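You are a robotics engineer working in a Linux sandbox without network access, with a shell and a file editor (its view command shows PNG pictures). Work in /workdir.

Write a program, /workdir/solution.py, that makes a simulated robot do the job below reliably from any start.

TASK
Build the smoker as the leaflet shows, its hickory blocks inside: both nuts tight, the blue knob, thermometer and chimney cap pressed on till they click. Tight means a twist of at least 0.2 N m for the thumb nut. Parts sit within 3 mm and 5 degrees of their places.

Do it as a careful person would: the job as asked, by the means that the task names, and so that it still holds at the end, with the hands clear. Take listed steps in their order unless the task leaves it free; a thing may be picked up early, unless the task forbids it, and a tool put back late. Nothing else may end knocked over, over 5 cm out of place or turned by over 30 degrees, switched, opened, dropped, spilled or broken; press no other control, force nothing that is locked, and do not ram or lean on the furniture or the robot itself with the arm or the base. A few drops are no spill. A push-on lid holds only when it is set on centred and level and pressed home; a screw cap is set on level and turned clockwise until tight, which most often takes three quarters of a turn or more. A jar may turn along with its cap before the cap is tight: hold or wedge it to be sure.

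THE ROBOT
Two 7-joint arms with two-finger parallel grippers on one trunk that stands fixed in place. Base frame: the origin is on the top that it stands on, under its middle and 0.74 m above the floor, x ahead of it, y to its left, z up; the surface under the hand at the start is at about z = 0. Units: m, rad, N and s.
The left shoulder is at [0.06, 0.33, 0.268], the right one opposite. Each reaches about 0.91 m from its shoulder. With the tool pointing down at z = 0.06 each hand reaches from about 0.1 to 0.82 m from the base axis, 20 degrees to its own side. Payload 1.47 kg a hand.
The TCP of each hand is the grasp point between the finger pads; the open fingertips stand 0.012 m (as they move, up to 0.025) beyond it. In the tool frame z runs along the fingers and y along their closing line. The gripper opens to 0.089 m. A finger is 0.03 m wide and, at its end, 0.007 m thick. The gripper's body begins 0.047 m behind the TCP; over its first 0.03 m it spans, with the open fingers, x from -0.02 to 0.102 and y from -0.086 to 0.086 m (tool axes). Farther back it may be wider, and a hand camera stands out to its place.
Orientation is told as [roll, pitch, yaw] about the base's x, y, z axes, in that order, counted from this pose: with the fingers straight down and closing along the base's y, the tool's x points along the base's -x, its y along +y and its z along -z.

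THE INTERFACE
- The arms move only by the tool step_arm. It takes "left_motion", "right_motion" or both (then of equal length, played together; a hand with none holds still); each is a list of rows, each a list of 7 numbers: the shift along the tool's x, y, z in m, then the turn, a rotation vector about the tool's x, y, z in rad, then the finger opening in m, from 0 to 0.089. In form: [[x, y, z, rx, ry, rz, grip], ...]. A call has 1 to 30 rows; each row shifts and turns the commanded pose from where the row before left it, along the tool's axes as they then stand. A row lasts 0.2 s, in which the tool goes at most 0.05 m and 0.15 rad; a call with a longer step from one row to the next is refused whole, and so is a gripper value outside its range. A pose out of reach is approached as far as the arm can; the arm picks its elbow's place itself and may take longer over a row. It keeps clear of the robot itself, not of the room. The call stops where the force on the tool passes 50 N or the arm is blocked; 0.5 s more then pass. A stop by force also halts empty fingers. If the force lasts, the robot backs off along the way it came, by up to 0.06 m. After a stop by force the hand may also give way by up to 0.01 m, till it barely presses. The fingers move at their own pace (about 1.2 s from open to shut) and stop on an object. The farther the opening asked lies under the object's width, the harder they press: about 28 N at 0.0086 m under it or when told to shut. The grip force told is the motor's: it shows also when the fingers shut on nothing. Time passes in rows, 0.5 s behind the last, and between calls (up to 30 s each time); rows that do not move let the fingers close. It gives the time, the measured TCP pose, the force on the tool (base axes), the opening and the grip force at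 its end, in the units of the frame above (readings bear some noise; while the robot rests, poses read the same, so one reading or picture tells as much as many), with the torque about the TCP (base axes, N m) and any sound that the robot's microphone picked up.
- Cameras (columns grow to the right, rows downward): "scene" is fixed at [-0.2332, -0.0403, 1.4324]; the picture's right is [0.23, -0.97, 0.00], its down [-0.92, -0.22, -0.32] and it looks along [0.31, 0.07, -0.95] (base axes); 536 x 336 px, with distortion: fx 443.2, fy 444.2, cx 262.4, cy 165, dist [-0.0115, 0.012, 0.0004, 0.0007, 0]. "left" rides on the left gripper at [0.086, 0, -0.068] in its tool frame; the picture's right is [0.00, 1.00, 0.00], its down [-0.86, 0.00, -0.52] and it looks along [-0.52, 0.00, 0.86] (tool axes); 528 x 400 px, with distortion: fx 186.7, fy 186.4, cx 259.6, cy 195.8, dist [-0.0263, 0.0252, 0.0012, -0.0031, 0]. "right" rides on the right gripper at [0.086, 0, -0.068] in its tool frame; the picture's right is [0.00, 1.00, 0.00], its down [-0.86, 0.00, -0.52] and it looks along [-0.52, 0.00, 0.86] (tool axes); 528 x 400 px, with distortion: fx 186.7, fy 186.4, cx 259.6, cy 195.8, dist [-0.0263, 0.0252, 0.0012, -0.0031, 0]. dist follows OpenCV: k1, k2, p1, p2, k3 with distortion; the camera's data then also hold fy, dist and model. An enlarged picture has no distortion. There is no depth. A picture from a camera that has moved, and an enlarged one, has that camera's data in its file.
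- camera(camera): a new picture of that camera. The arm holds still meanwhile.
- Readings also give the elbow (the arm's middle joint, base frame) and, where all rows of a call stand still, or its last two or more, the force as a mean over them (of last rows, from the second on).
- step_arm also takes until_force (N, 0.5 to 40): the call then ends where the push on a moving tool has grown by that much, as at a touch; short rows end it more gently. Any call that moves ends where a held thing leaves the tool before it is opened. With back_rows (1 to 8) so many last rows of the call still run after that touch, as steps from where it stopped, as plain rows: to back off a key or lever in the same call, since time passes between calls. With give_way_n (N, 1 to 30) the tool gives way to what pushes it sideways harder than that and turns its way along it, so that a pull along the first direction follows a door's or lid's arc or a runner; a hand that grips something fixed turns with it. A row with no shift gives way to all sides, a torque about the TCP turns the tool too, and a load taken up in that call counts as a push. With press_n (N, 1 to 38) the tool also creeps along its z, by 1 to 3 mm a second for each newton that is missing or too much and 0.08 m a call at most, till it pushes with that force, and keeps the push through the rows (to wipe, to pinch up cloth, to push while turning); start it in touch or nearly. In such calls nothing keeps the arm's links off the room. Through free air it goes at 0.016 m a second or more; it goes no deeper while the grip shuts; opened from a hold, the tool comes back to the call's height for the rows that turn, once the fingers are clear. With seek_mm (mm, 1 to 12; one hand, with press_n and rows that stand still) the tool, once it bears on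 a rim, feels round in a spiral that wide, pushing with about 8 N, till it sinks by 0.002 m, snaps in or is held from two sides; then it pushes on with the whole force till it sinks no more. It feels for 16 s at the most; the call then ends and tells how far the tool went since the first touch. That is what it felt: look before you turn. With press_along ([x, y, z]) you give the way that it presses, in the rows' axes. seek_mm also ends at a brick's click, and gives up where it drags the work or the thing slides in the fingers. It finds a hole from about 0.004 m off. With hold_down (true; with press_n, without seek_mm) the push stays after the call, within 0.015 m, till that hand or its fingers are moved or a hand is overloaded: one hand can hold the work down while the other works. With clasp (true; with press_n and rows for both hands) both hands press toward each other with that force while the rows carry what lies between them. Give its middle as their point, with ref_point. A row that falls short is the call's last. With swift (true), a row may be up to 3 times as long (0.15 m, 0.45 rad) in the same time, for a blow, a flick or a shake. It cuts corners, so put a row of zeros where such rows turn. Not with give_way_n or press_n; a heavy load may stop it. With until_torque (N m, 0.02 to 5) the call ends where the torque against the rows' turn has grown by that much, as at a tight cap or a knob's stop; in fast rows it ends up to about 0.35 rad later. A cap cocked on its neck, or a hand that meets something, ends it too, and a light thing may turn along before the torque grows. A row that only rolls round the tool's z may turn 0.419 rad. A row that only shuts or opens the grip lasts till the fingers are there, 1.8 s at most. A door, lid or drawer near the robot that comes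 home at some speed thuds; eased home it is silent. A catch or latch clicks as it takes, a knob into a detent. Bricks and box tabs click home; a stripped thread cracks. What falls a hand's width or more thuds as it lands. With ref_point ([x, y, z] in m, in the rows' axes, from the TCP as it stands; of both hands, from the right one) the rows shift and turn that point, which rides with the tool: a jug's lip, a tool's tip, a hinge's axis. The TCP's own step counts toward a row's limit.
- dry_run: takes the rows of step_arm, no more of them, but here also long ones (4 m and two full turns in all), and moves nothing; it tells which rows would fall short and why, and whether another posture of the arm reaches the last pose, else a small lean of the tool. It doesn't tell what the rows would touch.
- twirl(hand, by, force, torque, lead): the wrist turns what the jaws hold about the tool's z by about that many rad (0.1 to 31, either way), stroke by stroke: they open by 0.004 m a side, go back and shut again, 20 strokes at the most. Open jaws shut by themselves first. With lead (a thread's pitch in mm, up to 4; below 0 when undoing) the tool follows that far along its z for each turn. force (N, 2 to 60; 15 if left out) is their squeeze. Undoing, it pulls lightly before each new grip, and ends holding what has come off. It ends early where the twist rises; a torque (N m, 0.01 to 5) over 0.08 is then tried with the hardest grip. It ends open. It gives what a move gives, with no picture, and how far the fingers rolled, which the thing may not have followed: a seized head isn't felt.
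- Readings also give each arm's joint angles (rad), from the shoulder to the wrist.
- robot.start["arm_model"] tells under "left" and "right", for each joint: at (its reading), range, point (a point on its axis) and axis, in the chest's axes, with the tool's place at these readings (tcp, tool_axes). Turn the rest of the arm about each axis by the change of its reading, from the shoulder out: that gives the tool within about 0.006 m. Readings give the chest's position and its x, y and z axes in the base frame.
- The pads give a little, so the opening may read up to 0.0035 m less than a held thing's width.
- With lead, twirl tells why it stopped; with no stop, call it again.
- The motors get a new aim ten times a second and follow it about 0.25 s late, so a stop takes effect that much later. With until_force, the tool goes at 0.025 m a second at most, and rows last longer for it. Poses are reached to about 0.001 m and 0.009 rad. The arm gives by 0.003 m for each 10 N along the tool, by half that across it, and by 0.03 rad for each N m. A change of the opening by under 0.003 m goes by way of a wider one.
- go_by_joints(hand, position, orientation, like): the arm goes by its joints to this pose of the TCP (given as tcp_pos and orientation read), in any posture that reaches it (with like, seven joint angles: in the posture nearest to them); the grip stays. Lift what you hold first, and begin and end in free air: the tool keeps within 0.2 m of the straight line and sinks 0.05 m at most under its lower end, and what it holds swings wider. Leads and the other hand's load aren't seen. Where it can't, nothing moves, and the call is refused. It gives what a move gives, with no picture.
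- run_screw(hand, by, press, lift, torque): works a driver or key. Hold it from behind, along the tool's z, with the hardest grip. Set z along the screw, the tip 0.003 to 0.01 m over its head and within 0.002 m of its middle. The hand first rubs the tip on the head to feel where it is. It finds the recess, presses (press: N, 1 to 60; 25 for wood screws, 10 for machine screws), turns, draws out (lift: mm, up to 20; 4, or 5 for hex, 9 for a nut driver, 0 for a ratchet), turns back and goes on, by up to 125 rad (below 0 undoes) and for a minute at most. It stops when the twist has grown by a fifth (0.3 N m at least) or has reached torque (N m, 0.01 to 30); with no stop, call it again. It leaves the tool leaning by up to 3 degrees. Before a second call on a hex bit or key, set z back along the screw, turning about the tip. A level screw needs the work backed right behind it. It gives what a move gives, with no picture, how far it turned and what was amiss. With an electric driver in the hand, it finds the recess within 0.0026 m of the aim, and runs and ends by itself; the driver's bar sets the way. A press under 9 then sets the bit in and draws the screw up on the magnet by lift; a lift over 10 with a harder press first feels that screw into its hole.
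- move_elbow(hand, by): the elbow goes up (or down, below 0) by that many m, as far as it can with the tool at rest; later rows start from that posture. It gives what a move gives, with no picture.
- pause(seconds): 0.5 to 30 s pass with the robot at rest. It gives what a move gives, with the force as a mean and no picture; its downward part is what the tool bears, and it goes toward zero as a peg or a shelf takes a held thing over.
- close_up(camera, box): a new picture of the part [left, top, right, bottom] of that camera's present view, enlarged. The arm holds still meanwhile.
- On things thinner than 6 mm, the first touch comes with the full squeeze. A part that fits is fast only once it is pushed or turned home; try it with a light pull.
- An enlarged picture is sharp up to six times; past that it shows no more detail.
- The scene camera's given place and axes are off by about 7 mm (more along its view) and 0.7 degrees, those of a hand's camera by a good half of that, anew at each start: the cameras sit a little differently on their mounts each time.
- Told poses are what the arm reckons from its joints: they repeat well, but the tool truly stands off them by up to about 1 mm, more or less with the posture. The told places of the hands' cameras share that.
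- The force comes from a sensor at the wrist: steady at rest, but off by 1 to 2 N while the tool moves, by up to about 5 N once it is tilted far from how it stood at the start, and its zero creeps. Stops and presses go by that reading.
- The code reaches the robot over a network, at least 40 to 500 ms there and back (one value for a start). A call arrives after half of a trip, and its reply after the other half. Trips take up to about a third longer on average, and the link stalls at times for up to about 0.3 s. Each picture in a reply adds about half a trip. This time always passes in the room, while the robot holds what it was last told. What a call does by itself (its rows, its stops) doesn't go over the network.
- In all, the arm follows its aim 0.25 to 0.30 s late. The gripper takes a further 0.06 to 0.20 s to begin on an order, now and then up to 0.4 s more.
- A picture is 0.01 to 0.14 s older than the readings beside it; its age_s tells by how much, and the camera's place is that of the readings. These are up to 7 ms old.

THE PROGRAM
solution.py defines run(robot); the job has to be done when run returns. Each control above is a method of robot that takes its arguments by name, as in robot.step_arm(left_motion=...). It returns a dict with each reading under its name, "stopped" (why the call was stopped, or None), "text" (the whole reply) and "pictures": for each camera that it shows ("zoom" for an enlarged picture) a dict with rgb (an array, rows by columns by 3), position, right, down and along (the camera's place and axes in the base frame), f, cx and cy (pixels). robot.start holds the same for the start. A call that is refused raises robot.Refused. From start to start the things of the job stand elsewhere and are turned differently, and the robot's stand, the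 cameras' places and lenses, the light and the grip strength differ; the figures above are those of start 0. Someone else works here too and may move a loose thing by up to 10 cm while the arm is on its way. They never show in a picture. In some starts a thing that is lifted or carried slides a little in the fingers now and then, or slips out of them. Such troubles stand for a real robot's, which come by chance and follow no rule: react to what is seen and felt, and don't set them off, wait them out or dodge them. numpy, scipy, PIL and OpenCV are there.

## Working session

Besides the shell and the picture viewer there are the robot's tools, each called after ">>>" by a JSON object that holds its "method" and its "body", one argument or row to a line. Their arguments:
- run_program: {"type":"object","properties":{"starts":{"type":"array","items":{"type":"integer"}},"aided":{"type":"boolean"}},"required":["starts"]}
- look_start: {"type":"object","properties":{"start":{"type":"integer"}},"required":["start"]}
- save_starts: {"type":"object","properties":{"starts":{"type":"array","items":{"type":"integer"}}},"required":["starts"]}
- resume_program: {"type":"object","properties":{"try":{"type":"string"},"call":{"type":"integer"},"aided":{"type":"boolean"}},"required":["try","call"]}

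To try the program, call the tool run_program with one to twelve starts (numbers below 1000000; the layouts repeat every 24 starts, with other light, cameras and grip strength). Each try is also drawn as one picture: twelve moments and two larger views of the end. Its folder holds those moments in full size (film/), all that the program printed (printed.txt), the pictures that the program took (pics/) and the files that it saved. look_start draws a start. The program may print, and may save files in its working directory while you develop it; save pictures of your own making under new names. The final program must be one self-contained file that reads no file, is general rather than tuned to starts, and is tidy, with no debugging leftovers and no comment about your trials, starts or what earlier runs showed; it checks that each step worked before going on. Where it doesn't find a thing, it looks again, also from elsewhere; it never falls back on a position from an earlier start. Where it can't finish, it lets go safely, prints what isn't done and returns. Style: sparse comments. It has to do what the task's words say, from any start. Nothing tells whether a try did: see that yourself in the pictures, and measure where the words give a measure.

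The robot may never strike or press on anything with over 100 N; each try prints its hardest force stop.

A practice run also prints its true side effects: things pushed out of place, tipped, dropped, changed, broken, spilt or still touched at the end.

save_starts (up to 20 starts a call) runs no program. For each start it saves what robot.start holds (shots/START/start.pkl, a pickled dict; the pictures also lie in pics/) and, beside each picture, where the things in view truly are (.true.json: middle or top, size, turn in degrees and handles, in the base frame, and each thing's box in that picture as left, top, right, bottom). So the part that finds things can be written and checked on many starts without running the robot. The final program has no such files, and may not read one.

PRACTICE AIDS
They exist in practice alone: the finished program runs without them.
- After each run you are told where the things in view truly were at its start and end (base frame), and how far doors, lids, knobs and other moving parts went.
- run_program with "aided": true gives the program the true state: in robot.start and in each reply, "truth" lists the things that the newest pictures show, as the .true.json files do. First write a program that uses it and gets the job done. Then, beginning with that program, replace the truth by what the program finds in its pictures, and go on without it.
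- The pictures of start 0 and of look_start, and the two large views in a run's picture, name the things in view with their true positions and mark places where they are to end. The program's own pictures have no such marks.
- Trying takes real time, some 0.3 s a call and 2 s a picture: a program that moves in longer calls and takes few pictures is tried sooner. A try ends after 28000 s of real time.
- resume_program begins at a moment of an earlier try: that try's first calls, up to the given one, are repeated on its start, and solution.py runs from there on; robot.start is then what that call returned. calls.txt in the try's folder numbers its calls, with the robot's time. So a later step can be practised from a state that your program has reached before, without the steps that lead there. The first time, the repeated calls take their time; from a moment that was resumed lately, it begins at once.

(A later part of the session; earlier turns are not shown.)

View /workdir/pics/t.png

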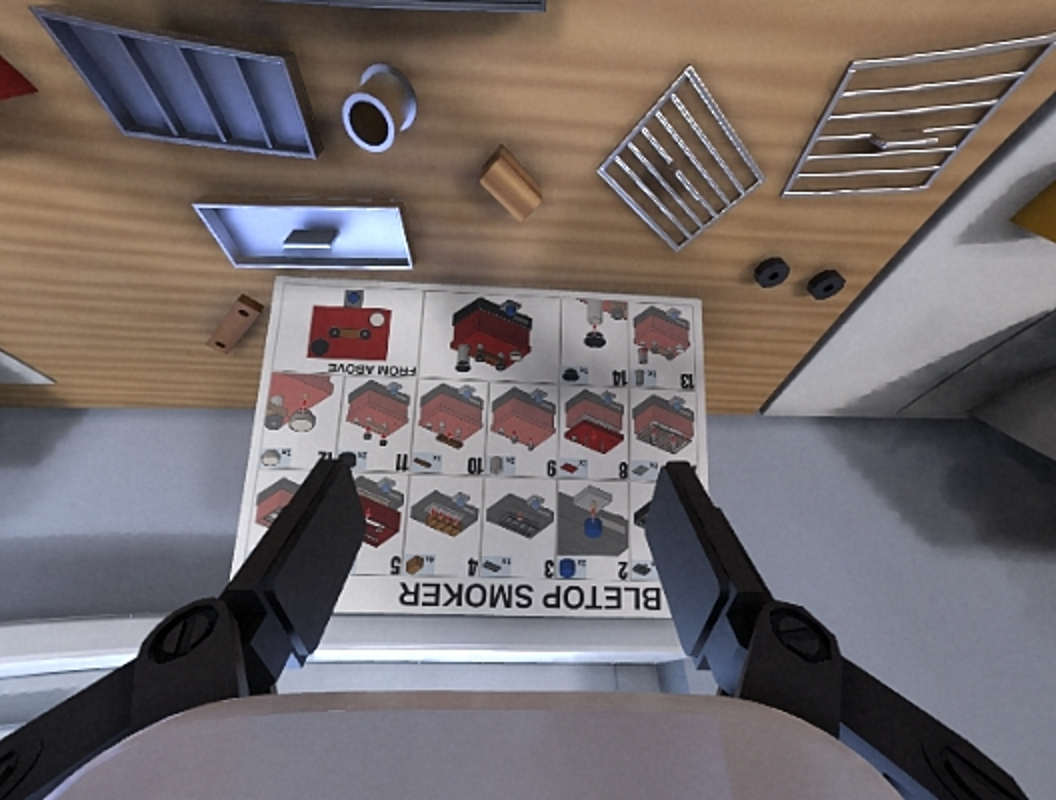

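View /workdir/runs/004_start0/film.png

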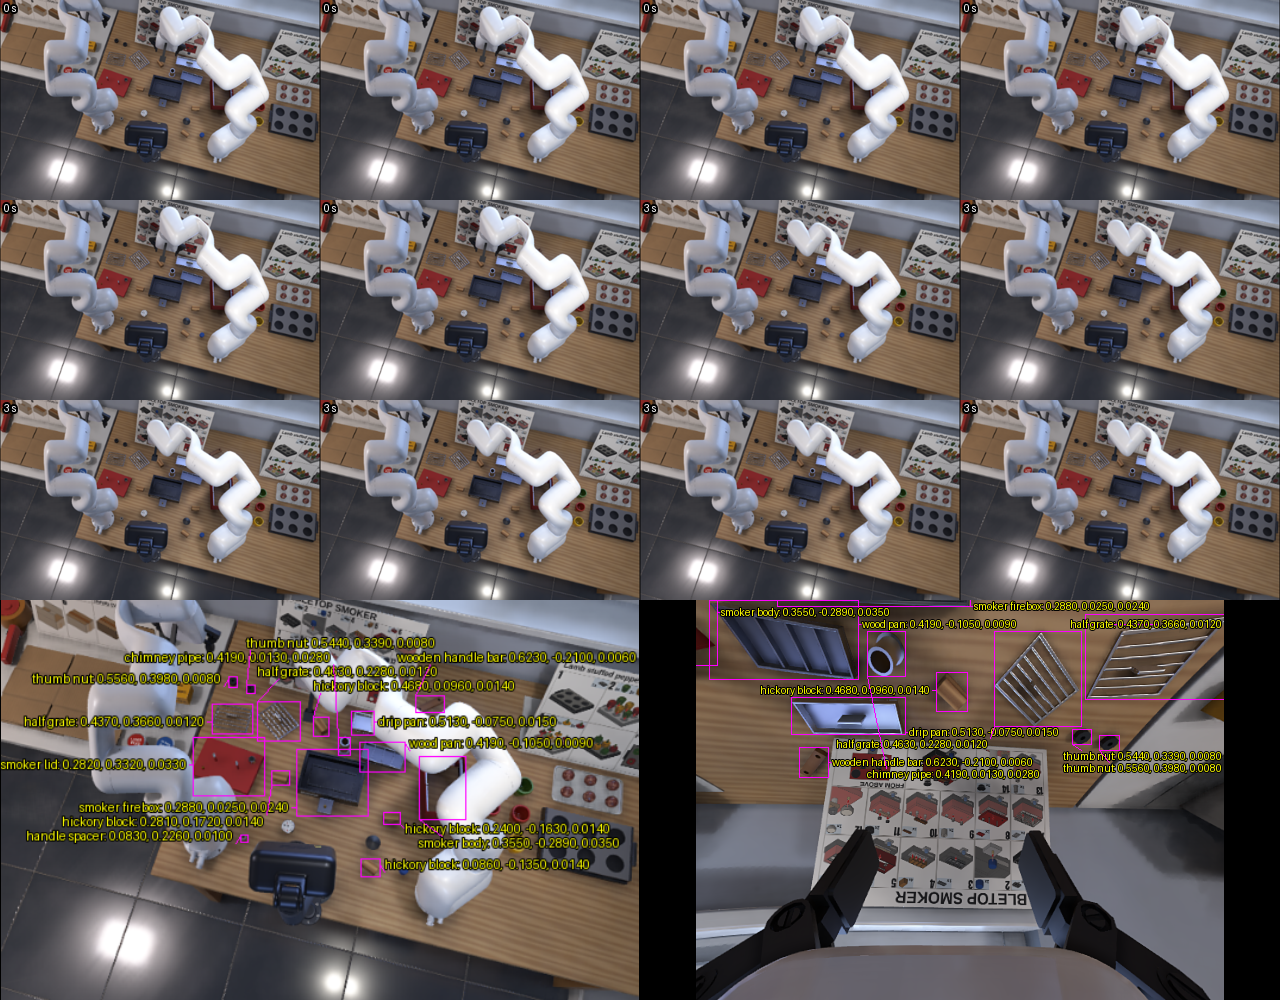

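```bash
cd /workdir && cat > solution.py <<'E'
import numpy as np, pickle, time, os
from PIL import Image
from scipy.spatial.transform import Rotation as Rot
R0=np.diag([-1.,1,-1])
def run(robot):
    s=robot.start
    def go(hand,p,R,g=0.089):
        nonlocal s
        p0=np.array(s[hand+'_tcp_pos']); Ra=Rot.from_euler('xyz',s[hand+'_orientation']).as_matrix()@R0
        rv=Rot.from_matrix(Ra.T@R).as_rotvec()
        n=int(max(np.linalg.norm(p-p0)/0.04,np.linalg.norm(rv)/0.14))+1
        rows=[];Rc=Ra
        for i in range(n):
            rows.append([*(Rc.T@(p-p0)/n),*(rv/n),g]); Rc=Rc@Rot.from_rotvec(rv/n).as_matrix()
        s=robot.step_arm(**{hand+'_motion':[[float(x) for x in r] for r in rows]})
        print(s['stopped'],s['right_tcp_pos'],s['right_orientation'])
    go('right',np.array([0.53,0.07,0.33]),Rot.from_euler('xyz',[0,-0.75,0]).as_matrix()@R0)
    r=robot.camera(camera='right')
    P=r['pictures']['right']
    out=[P]
    for u in range(120,400,90):
        for v in range(40,260,68):
            out.append(robot.close_up(camera='right',box=[u,v,u+105,v+80])['pictures']['zoom'])
    pickle.dump(out,open('z.pkl','wb'))
E
```

```text
(no output)
```

>>> {"method": "run_program", "body": {
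  "starts": [0],
  "aided": true
}}

```text
start 0: the program ran to its end; ended at 10 s after 18 calls; force stops 0; side effects: none; picture: runs/005_start0/film.png
truly, at the start (base frame, m): smoker firebox middle [0.288, 0.025, 0.024], turned -90.0 degrees; wood pan middle [0.419, -0.105, 0.009], turned -94.0 degrees; hickory block middle [0.281, 0.172, 0.014], turned 176.0 degrees; hickory block middle [0.24, -0.163, 0.014], turned -173.0 degrees; hickory block middle [0.086, -0.135, 0.014], turned 155.0 degrees; hickory block middle [0.468, 0.096, 0.014], turned -44.0 degrees; smoker body middle [0.355, -0.289, 0.035], turned 12.0 degrees; drip pan middle [0.513, -0.075, 0.015], turned -90.0 degrees; half grate middle [0.437, 0.366, 0.012], turned -178.0 degrees; half grate middle [0.463, 0.228, 0.012], turned -38.0 degrees; smoker lid middle [0.282, 0.332, 0.033], turned -97.0 degrees; handle spacer middle [0.083, 0.226, 0.01], turned 60.0 degrees; wooden handle bar middle [0.623, -0.21, 0.006], turned 131.0 degrees; chimney pipe middle [0.419, 0.013, 0.028], turned -25.0 degrees; thumb nut middle [0.544, 0.339, 0.008], turned -179.0 degrees; thumb nut middle [0.556, 0.398, 0.008], turned -68.0 degrees
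truly, at the end (base frame, m): smoker firebox middle [0.288, 0.025, 0.024], turned -90.0 degrees; wood pan middle [0.419, -0.105, 0.009], turned -94.0 degrees; hickory block middle [0.281, 0.172, 0.014], turned 176.0 degrees; hickory block middle [0.24, -0.163, 0.014], turned -173.0 degrees; hickory block middle [0.086, -0.135, 0.014], turned 155.0 degrees; hickory block middle [0.468, 0.096, 0.014], turned -44.0 degrees; smoker body middle [0.355, -0.289, 0.035], turned 12.0 degrees; drip pan middle [0.513, -0.075, 0.015], turned -90.0 degrees; half grate middle [0.437, 0.366, 0.012], turned -178.0 degrees; half grate middle [0.463, 0.228, 0.012], turned -38.0 degrees; smoker lid middle [0.282, 0.332, 0.033], turned -97.0 degrees; handle spacer middle [0.083, 0.226, 0.01], turned 60.0 degrees; wooden handle bar middle [0.623, -0.21, 0.006], turned 131.0 degrees; chimney pipe middle [0.419, 0.013, 0.028], turned -25.0 degrees; thumb nut middle [0.544, 0.339, 0.008], turned -179.0 degrees; thumb nut middle [0.556, 0.398, 0.008], turned -68.0 degrees
None [0.53, 0.0701, 0.33] [-0.002, -0.749, 0.001]
```

```bash
cd /workdir && cat > t.py <<'E'
import pickle,numpy as np,cv2
from PIL import Image
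o=pickle.load(open('runs/005_start0/z.pkl','rb'))
P=o[0]
F=o[1]['f']
W,H=int(528*F/P['f']),int(400*F/P['f'])
cx,cy=P['cx']*F/P['f'],P['cy']*F/P['f']
M=np.zeros((H,W,3),np.uint8)
for z in o[1:]:
    print(z['f'],z['cx'],z['cy'],z['rgb'].shape,z['along'])
    x0,y0=int(round(cx-z['cx'])),int(round(cy-z['cy']))
    h,w=z['rgb'].shape[:2]
    M[y0:y0+h,x0:x0+w]=z['rgb']
ys,xs=np.nonzero(M.sum(2))
M=M[ys.min():ys.max(),xs.min():xs.max()][::-1,::-1]
Image.fromarray(M).save('pics/leaf.png');print(M.shape)
E
python3 t.py
```

```text
920.1 692.3 774.8 (399, 528, 3) [ 9.616e-01 -2.000e-04 -2.743e-01]
923.8 694.7 437.8 (399, 528, 3) [ 9.615e-01 -3.000e-04 -2.745e-01]
927.5 696.4 99.2 (399, 528, 3) [ 9.615e-01 -3.000e-04 -2.745e-01]
924.7 694.5 -238.8 (399, 528, 3) [ 9.615e-01 -3.000e-04 -2.745e-01]
917.2 247.6 774.1 (399, 528, 3) [ 9.615e-01 -3.000e-04 -2.745e-01]
920.1 248.1 437.6 (399, 528, 3) [ 9.615e-01 -2.000e-04 -2.745e-01]
926.7 248.4 98.7 (399, 528, 3) [ 9.615e-01 -3.000e-04 -2.745e-01]
920.9 247.9 -238.3 (399, 528, 3) [ 9.615e-01 -3.000e-04 -2.745e-01]
919.1 -199.5 775.6 (399, 528, 3) [ 9.615e-01 -3.000e-04 -2.745e-01]
917.2 -198.2 437.5 (399, 528, 3) [ 9.615e-01 -3.000e-04 -2.745e-01]
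920.9 -199.8 99.7 (399, 528, 3) [ 9.615e-01 -3.000e-04 -2.745e-01]
922.9 -200.6 -239.5 (399, 528, 3) [ 9.615e-01 -3.000e-04 -2.745e-01]
911.7 -622.9 764.6 (399, 528, 3) [ 9.615e-01 -3.000e-04 -2.745e-01]
919.1 -635.8 438.4 (399, 528, 3) [ 9.615e-01 -3.000e-04 -2.745e-01]
920.1 -636.3 99.6 (399, 528, 3) [ 9.615e-01 -3.000e-04 -2.745e-01]
912.7 -626.0 -230.5 (399, 528, 3) [ 9.615e-01 -3.000e-04 -2.745e-01]
(1413, 1860, 3)
```

View /workdir/pics/leaf.png

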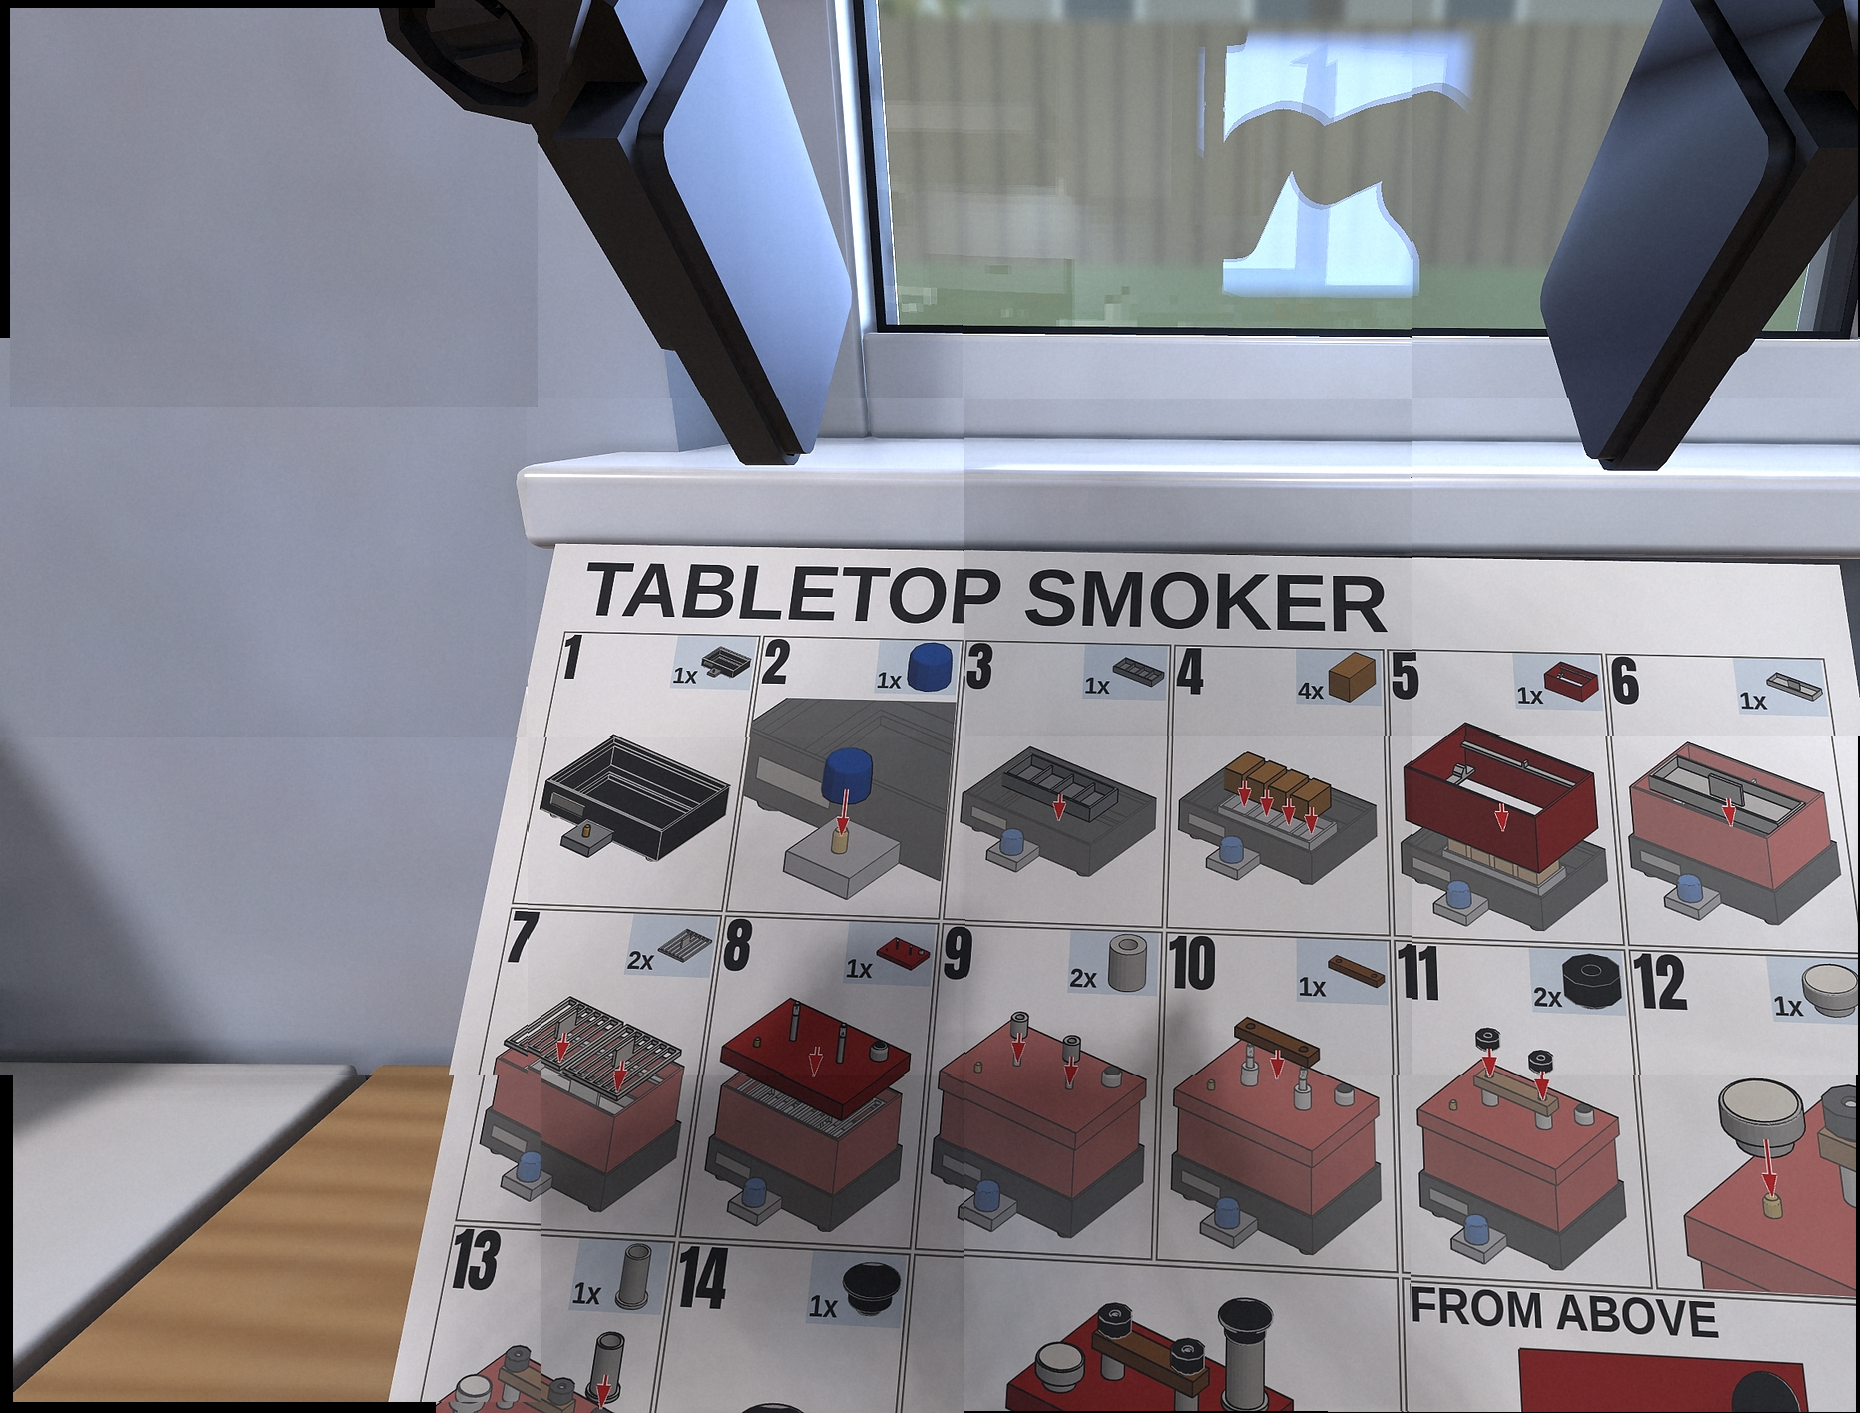

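```bash
mkdir -p /workdir/dev && cd /workdir && cat > dev/lib0.py <<'E'
import numpy as np, pickle, time, os
from scipy.spatial.transform import Rotation as Rot
R0=np.diag([-1.,1,-1])
def ori(yaw=0,pitch=0,roll=0): return Rot.from_euler('xyz',[roll,pitch,yaw]).as_matrix()@R0
class Bot:
    def __init__(s,robot):
        s.r=robot; s.s=robot.start; s.g={h:s.s[h+'_grip_width'] for h in('left','right')}; s.pics=[]
    def pose(s,h):
        return np.array(s.s[h+'_tcp_pos']),Rot.from_euler('xyz',s.s[h+'_orientation']).as_matrix()@R0
    def go(s,hand,p,R=None,g=None,step=0.045,tail=0,**kw):
        if g is not None: s.g[hand]=g
        g=min(s.g[hand],0.089)
        p=np.array(p,float)
        p0,Ra=s.pose(hand)
        if R is None: R=Ra
        rv=Rot.from_matrix(Ra.T@R).as_rotvec()
        n=int(max(np.linalg.norm(p-p0)/step,np.linalg.norm(rv)/0.14))+1
        rows=[];Rc=Ra
        for i in range(n):
            rows.append([*(Rc.T@(p-p0)/n),*(rv/n),g]); Rc=Rc@Rot.from_rotvec(rv/n).as_matrix()
        rows+=[[0]*6+[g]]*tail
        s.s=s.r.step_arm(**{hand+'_motion':[[float(x) for x in r] for r in rows]},**kw)
        p1,R1=s.pose(hand)
        print(hand,'t',s.s['time_s'],'stop',s.s['stopped'],'err',np.round((p1-p)*1000,2),np.round(Rot.from_matrix(R1@R.T).as_rotvec(),4),'F',s.s[hand+'_contact_force'],'w',s.s[hand+'_grip_width'],s.s[hand+'_joint angles'])
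        return s.s
    def shot(s,hand,tag=''):
        r=s.r.camera(camera=hand); P=dict(r['pictures'][hand]); P['truth']=r.get('truth'); P['tag']=tag;P['cam']=hand
        if hand!='scene': P['tool']=s.pose(hand); P['w']=s.s[hand+'_grip_width']
        s.pics.append(P); return P
    def zoom(s,hand,box,tag=''):
        r=s.r.close_up(camera=hand,box=[int(b) for b in box]); P=dict(r['pictures']['zoom']); P['truth']=r.get('truth'); P['tag']=tag;P['cam']=hand
        if hand!='scene': P['tool']=s.pose(hand); P['w']=s.s[hand+'_grip_width']
        s.pics.append(P); return P
    def zoom_at(s,hand,pt,rad,tag=''):
        p,R=s.pose(hand)
        c=p+R@[0.086,0,-0.068]; A=R@np.array([[0,1,0],[-0.856,0,-0.517],[-0.517,0,0.856]]).T
        q=A.T@(np.array(pt)-c); u=260+187*q[0]/q[2]; v=196+187*q[1]/q[2]
        h=np.clip(187*rad/q[2]*np.linalg.norm(q)/q[2],33,199); w=h*1.32
        u=np.clip(u,w,528-w); v=np.clip(v,h,400-h)
        return s.zoom(hand,[u-w,v-h,u+w,v+h],tag)
    def view(s,hand,pt,rad,yaw,dist,ang,tag='',pitch=0):
        R=ori(yaw,pitch); d=np.array([np.cos(yaw)*np.sin(ang),np.sin(yaw)*np.sin(ang),-np.cos(ang)])
        p=np.array(pt)-d*dist-R@[0.086,0,-0.068]
        s.go(hand,p,R,tail=2)
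        return s.zoom_at(hand,pt,rad,tag)
    def save(s): pickle.dump(s.pics,open('p.pkl','wb'))
E
cat > solution.py <<'E'
import sys; sys.path.insert(0,'/workdir/dev')
from lib0 import *
def run(robot):
    b=Bot(robot)
    t=time.time()
    b.go('right',[0.53,0.0,0.25],ori(0,-0.6))
    for i in range(2):
        r=robot.pause(seconds=0.5); print(r['right_tcp_pos'],r['right_orientation'])
    for i in range(3):
        r=robot.step_arm(right_motion=[[0,0,0,0,0,0,0.089]]); print(r['right_tcp_pos'],r['right_orientation'])
    for i in range(6):
        r=robot.step_arm(right_motion=[[0,0.0002,0,0,0,0,0.089]]); print(r['right_tcp_pos'],r['right_orientation'])
    b.s=r
    b.shot('right')
    for y in (0.22,0.11,0.0,-0.1):
        b.zoom_at('right',[0.63,y,0.05],0.05,'leaf')
    things=dict(fire=([0.288,0.025,0.02],0.11),wood=([0.419,-0.105,0.01],0.06),drip=([0.513,-0.075,0.015],0.075),body=([0.355,-0.289,0.035],0.11),pipe=([0.419,0.013,0.028],0.04))
    for n,(p,rad) in things.items():
        for yaw,d,a in ((0.3,0.2,0.05),(0.5,0.27,0.8),(1.9,0.27,0.8)):
            P=b.view('right',p,rad,yaw,d,a,n)
            print([t['name'] for t in P['truth']])
    b.go('right',[0.3,-0.1,0.25],ori(0.5))
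    P=b.shot('right'); print(P['truth'])
    b.save(); print(time.time()-t)
E
```

```text
(no output)
```

>>> {"method": "run_program", "body": {
  "starts": [0],
  "aided": true
}}

```text
start 0: the program ran to its end; ended at 63 s after 49 calls; force stops 0; side effects: none; picture: runs/006_start0/film.png
truly, at the start (base frame, m): smoker firebox middle [0.288, 0.025, 0.024], turned -90.0 degrees; wood pan middle [0.419, -0.105, 0.009], turned -94.0 degrees; hickory block middle [0.281, 0.172, 0.014], turned 176.0 degrees; hickory block middle [0.24, -0.163, 0.014], turned -173.0 degrees; hickory block middle [0.086, -0.135, 0.014], turned 155.0 degrees; hickory block middle [0.468, 0.096, 0.014], turned -44.0 degrees; smoker body middle [0.355, -0.289, 0.035], turned 12.0 degrees; drip pan middle [0.513, -0.075, 0.015], turned -90.0 degrees; half grate middle [0.437, 0.366, 0.012], turned -178.0 degrees; half grate middle [0.463, 0.228, 0.012], turned -38.0 degrees; smoker lid middle [0.282, 0.332, 0.033], turned -97.0 degrees; handle spacer middle [0.083, 0.226, 0.01], turned 60.0 degrees; wooden handle bar middle [0.623, -0.21, 0.006], turned 131.0 degrees; chimney pipe middle [0.419, 0.013, 0.028], turned -25.0 degrees; thumb nut middle [0.544, 0.339, 0.008], turned -179.0 degrees; thumb nut middle [0.556, 0.398, 0.008], turned -68.0 degrees
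truly, at the end (base frame, m): smoker firebox middle [0.288, 0.025, 0.024], turned -90.0 degrees; wood pan middle [0.419, -0.105, 0.009], turned -94.0 degrees; hickory block middle [0.281, 0.172, 0.014], turned 176.0 degrees; hickory block middle [0.24, -0.163, 0.014], turned -173.0 degrees; hickory block middle [0.086, -0.135, 0.014], turned 155.0 degrees; hickory block middle [0.468, 0.096, 0.014], turned -44.0 degrees; smoker body middle [0.353, -0.274, 0.035], turned 11.0 degrees; drip pan middle [0.513, -0.075, 0.015], turned -90.0 degrees; half grate middle [0.437, 0.366, 0.012], turned -178.0 degrees; half grate middle [0.463, 0.228, 0.012], turned -38.0 degrees; smoker lid middle [0.282, 0.332, 0.033], turned -97.0 degrees; handle spacer middle [0.083, 0.226, 0.01], turned 60.0 degrees; handle spacer middle [0.063, 0.15, 0.01], turned 124.0 degrees; wooden handle bar middle [0.623, -0.21, 0.006], turned 131.0 degrees; chimney pipe middle [0.419, 0.013, 0.028], turned -25.0 degrees; thumb nut middle [0.544, 0.339, 0.008], turned -179.0 degrees
dle bar', 'chimney pipe', 'thumb nut', 'thumb nut']
right t 62.5 stop None err [-0.5  1.   0.1] [-0.0061 -0.0034 -0.001 ] F [-0.3, -0.3, 0.6] w 0.0888 [2.487, -1.508, -0.901, 2.307, -1.038, 2.007, -1.848]
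[{'name': 'smoker firebox', 'centre': [0.288, 0.025, 0.024], 'size': [0.18, 0.168, 0.047], 'yaw': -90.0, 'tilt': 0, 'foot_top_z': [0.0, 0.047]}, {'name': 'wood pan', 'centre': [0.419, -0.105, 0.009], 'size': [0.124, 0.054, 0.018], 'yaw': -94.0, 'tilt': 0, 'foot_top_z': [0.0, 0.018]}, {'name': 'hickory block', 'centre': [0.281, 0.172, 0.014], 'size': [0.024, 0.044, 0.028], 'yaw': 176.0, 'tilt': 0, 'foot_top_z': [0.0, 0.028]}, {'name': 'hickory block', 'centre': [0.24, -0.163, 0.014], 'size': [0.024, 0.044, 0.028], 'yaw': -173.0, 'tilt': 0, 'foot_top_z': [0.0, 0.028]}, {'name': 'hickory block', 'centre': [0.086, -0.135, 0.014], 'size': [0.024, 0.044, 0.028], 'yaw': 155.0, 'tilt': 0, 'foot_top_z': [0.0, 0.028]}, {'name': 'hickory block', 'centre': [0.468, 0.096, 0.014], 'size': [0.024, 0.044, 0.028], 'yaw': -44.0, 'tilt': 0, 'foot_top_z': [0.0, 0.028]}, {'name': 'smoker body', 'centre': [0.353, -0.274, 0.035], 'size': [0.172, 0.117, 0.07], 'yaw': 11.0, 'tilt': 0, 'foot_top_z': [0.0, 0.07]}, {'name': 'drip pan', 'centre': [0.513, -0.075, 0.015], 'size': [0.162, 0.056, 0.029], 'yaw': -90.0, 'tilt': 0, 'foot_top_z': [0.0, 0.029]}, {'name': 'half grate', 'centre': [0.437, 0.366, 0.012], 'size': [0.08, 0.108, 0.024], 'yaw': -178.0, 'tilt': 0, 'foot_top_z': [0.0, 0.024]}, {'name': 'half grate', 'centre': [0.463, 0.228, 0.012], 'size': [0.08, 0.108, 0.024], 'yaw': -38.0, 'tilt': 0, 'foot_top_z': [0.0, 0.024]}, {'name': 'smoker lid', 'centre': [0.282, 0.332, 0.033], 'size': [0.18, 0.125, 0.065], 'yaw': -97.0, 'tilt': 0, 'foot_top_z': [0.0, 0.065]}, {'name': 'handle spacer', 'centre': [0.083, 0.226, 0.01], 'size': [0.018, 0.018, 0.02], 'yaw': 60.0, 'tilt': 0, 'foot_top_z': [0.0, 0.02]}, {'name': 'handle spacer', 'centre': [0.063, 0.15, 0.01], 'size': [0.018, 0.018, 0.02], 'yaw': 124.0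, 'tilt': 0, 'foot_top_z': [0.0, 0.02]}, {'name': 'wooden handle bar', 'centre': [0.623, -0.21, 0.006], 'size': [0.096, 0.022, 0.012], 'yaw': 131.0, 'tilt': 0, 'foot_top_z': [0.0, 0.012]}, {'name': 'chimney pipe', 'centre': [0.419, 0.013, 0.028], 'size': [0.036, 0.036, 0.055], 'yaw': -25.0, 'tilt': 0, 'foot_top_z': [0.0, 0.055]}, {'name': 'thumb nut', 'centre': [0.544, 0.339, 0.008], 'size': [0.027, 0.027, 0.015], 'yaw': -179.0, 'tilt': 0, 'foot_top_z': [0.0, 0.015]}]
63.530967473983765
```

```bash
cd /workdir && grep -v "^\['smo\|^\[{" runs/006_start0/printed.txt; cat > dev/sheet.py <<'E'
import sys,pickle,numpy as np,cv2
from PIL import Image
def sheet(ims,fn,cols=3,scale=1.0,labels=None):
    ims=[cv2.resize(i,None,fx=scale,fy=scale,interpolation=cv2.INTER_AREA if scale<1 else cv2.INTER_CUBIC) if scale!=1 else i.copy() for i in ims]
    h=max(i.shape[0] for i in ims);w=max(i.shape[1] for i in ims)
    M=np.zeros((h*((len(ims)+cols-1)//cols),w*cols,3),np.uint8)
    for k,i in enumerate(ims):
        i=np.ascontiguousarray(i)
        if labels: cv2.putText(i,str(labels[k]),(3,14),0,0.45,(0,255,0),1)
        M[k//cols*h:k//cols*h+i.shape[0],k%cols*w:k%cols*w+i.shape[1]]=i
    Image.fromarray(M).save(fn)
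if __name__=='__main__':
    P=pickle.load(open(sys.argv[1],'rb'))
    idx=eval(sys.argv[2])
    sheet([P[i]['rgb'] for i in idx],sys.argv[3] if len(sys.argv)>3 else '/workdir/pics/t.png',labels=[f"{i} {P[i].get('tag','')}" for i in idx])
E
python3 dev/sheet.py runs/006_start0/p.pkl "[1,2,4,5,6,7,8,9,10]" pics/t.png; python3 dev/sheet.py runs/006_start0/p.pkl "range(11,20)" pics/t2.png
```

```text
right t 1.9 stop None err [ 0.   0.3 -0.4] [0.0017 0.005  0.0021] F [0.4, 0.5, 1.2] w 0.0888 [0.705, 0.066, -0.003, 2.075, -0.658, 0.627, -1.976]
[0.53, 0.0002, 0.2495] [0.002, -0.595, 0.001]
[0.53, 0.0002, 0.2495] [0.002, -0.595, 0.001]
[0.53, 0.0002, 0.2495] [0.002, -0.595, 0.001]
[0.53, 0.0002, 0.2495] [0.002, -0.595, 0.001]
[0.53, 0.0002, 0.2495] [0.002, -0.595, 0.001]
[0.53, 0.0002, 0.2495] [0.002, -0.595, 0.001]
[0.53, 0.0002, 0.2495] [0.002, -0.595, 0.001]
[0.53, 0.0002, 0.2495] [0.002, -0.595, 0.001]
[0.5299, 0.0009, 0.2495] [0.002, -0.595, 0.001]
[0.5299, 0.0009, 0.2495] [0.002, -0.595, 0.001]
[0.5299, 0.0009, 0.2495] [0.002, -0.595, 0.001]
right t 18.5 stop None err [ 0.89  0.44 -0.75] [-0.0058 -0.0049 -0.003 ] F [0.0, 0.1, 0.3] w 0.0888 [0.74, 0.138, 0.164, 2.11, -0.038, 0.897, -2.51]
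right t 21.1 stop None err [ 0.3  -0.17 -0.51] [ 0.005  -0.0029  0.001 ] F [0.0, 0.5, 0.2] w 0.0888 [0.923, -0.356, 0.236, 2.662, 0.11, 0.824, -2.574]
right t 24.7 stop None err [-12.81   5.5    1.79] [ 0.     0.    -0.137] F [-0.2, -0.2, -0.2] w 0.0888 [2.667, -2.018, -1.023, 2.414, -1.487, 2.258, -3.063]
right t 28.6 stop None err [-0.61  0.24 -1.25] [-0.0049  0.0058  0.002 ] F [-0.5, 0.0, 0.1] w 0.0888 [2.545, -1.606, -1.243, 1.941, -1.478, 1.895, -2.091]
right t 31.2 stop None err [-0.8  -0.07 -1.11] [ 0.0014 -0.0026 -0.002 ] F [-0.1, -0.2, 0.4] w 0.0888 [2.126, -1.702, -1.178, 2.588, -1.304, 1.885, -2.051]
right t 34.0 stop None err [-52.81  21.5    0.89] [ 0.0029  0.0022 -0.568 ] F [-0.2, 0.3, 0.3] w 0.0888 [2.255, -2.014, -1.065, 2.4, -1.529, 2.225, -3.061]
right t 37.3 stop None err [-0.11  0.14 -0.45] [-0.0061 -0.004   0.006 ] F [-0.2, -0.2, 0.3] w 0.0888 [2.77, -1.529, -1.286, 1.518, -1.55, 1.859, -2.293]
right t 40.0 stop None err [-0.5   0.93  0.19] [ 0.0008  0.0027 -0.006 ] F [-0.1, -0.1, 0.1] w 0.0888 [2.339, -1.698, -1.201, 2.26, -1.428, 1.936, -2.175]
right t 42.5 stop None err [-63.51  25.1   -0.21] [ 0.0031  0.003  -0.694 ] F [-0.2, -0.4, -0.1] w 0.0888 [2.349, -1.723, -1.192, 2.093, -1.511, 1.97, -3.065]
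right t 45.5 stop None err [-1.21  0.84  0.55] [ 0.     0.    -0.001] F [-0.1, 0.5, 0.4] w 0.0888 [1.937, -1.691, -1.098, 2.349, -1.314, 1.99, -2.269]
right t 48.3 stop None err [ 0.3  -0.07 -0.11] [-0.0026 -0.0014 -0.002 ] F [-0.2, -0.4, 0.1] w 0.0888 [1.229, -1.806, -0.915, 2.868, -0.993, 1.969, -2.648]
right t 50.6 stop None err [-82.41  34.     1.99] [-0.0101  0.0023 -0.905 ] F [-0.2, 0.1, 0.1] w 0.0888 [1.529, -2.016, -0.937, 2.702, -1.176, 2.244, -3.058]
right t 54.3 stop None err [-0.61 -0.06  1.65] [-0.0019 -0.0006 -0.002 ] F [-0.6, -0.1, 0.5] w 0.0888 [2.862, -1.339, -1.414, 1.644, -1.326, 1.707, -2.04]
right t 56.9 stop None err [ 0.3  -0.07 -1.91] [ 0.0069 -0.0042 -0.003 ] F [-0.1, -0.1, 0.0] w 0.0888 [2.51, -1.428, -1.257, 2.332, -1.255, 1.689, -1.897]
right t 59.8 stop None err [-39.21  15.4   -0.31] [ 0.0063  0.0068 -0.425 ] F [-0.6, 0.4, 0.3] w 0.0888 [2.592, -1.836, -1.089, 2.155, -1.532, 2.107, -3.065]
right t 62.5 stop None err [-0.5  1.   0.1] [-0.0061 -0.0034 -0.001 ] F [-0.3, -0.3, 0.6] w 0.0888 [2.487, -1.508, -0.901, 2.307, -1.038, 2.007, -1.848]
63.530967473983765
```

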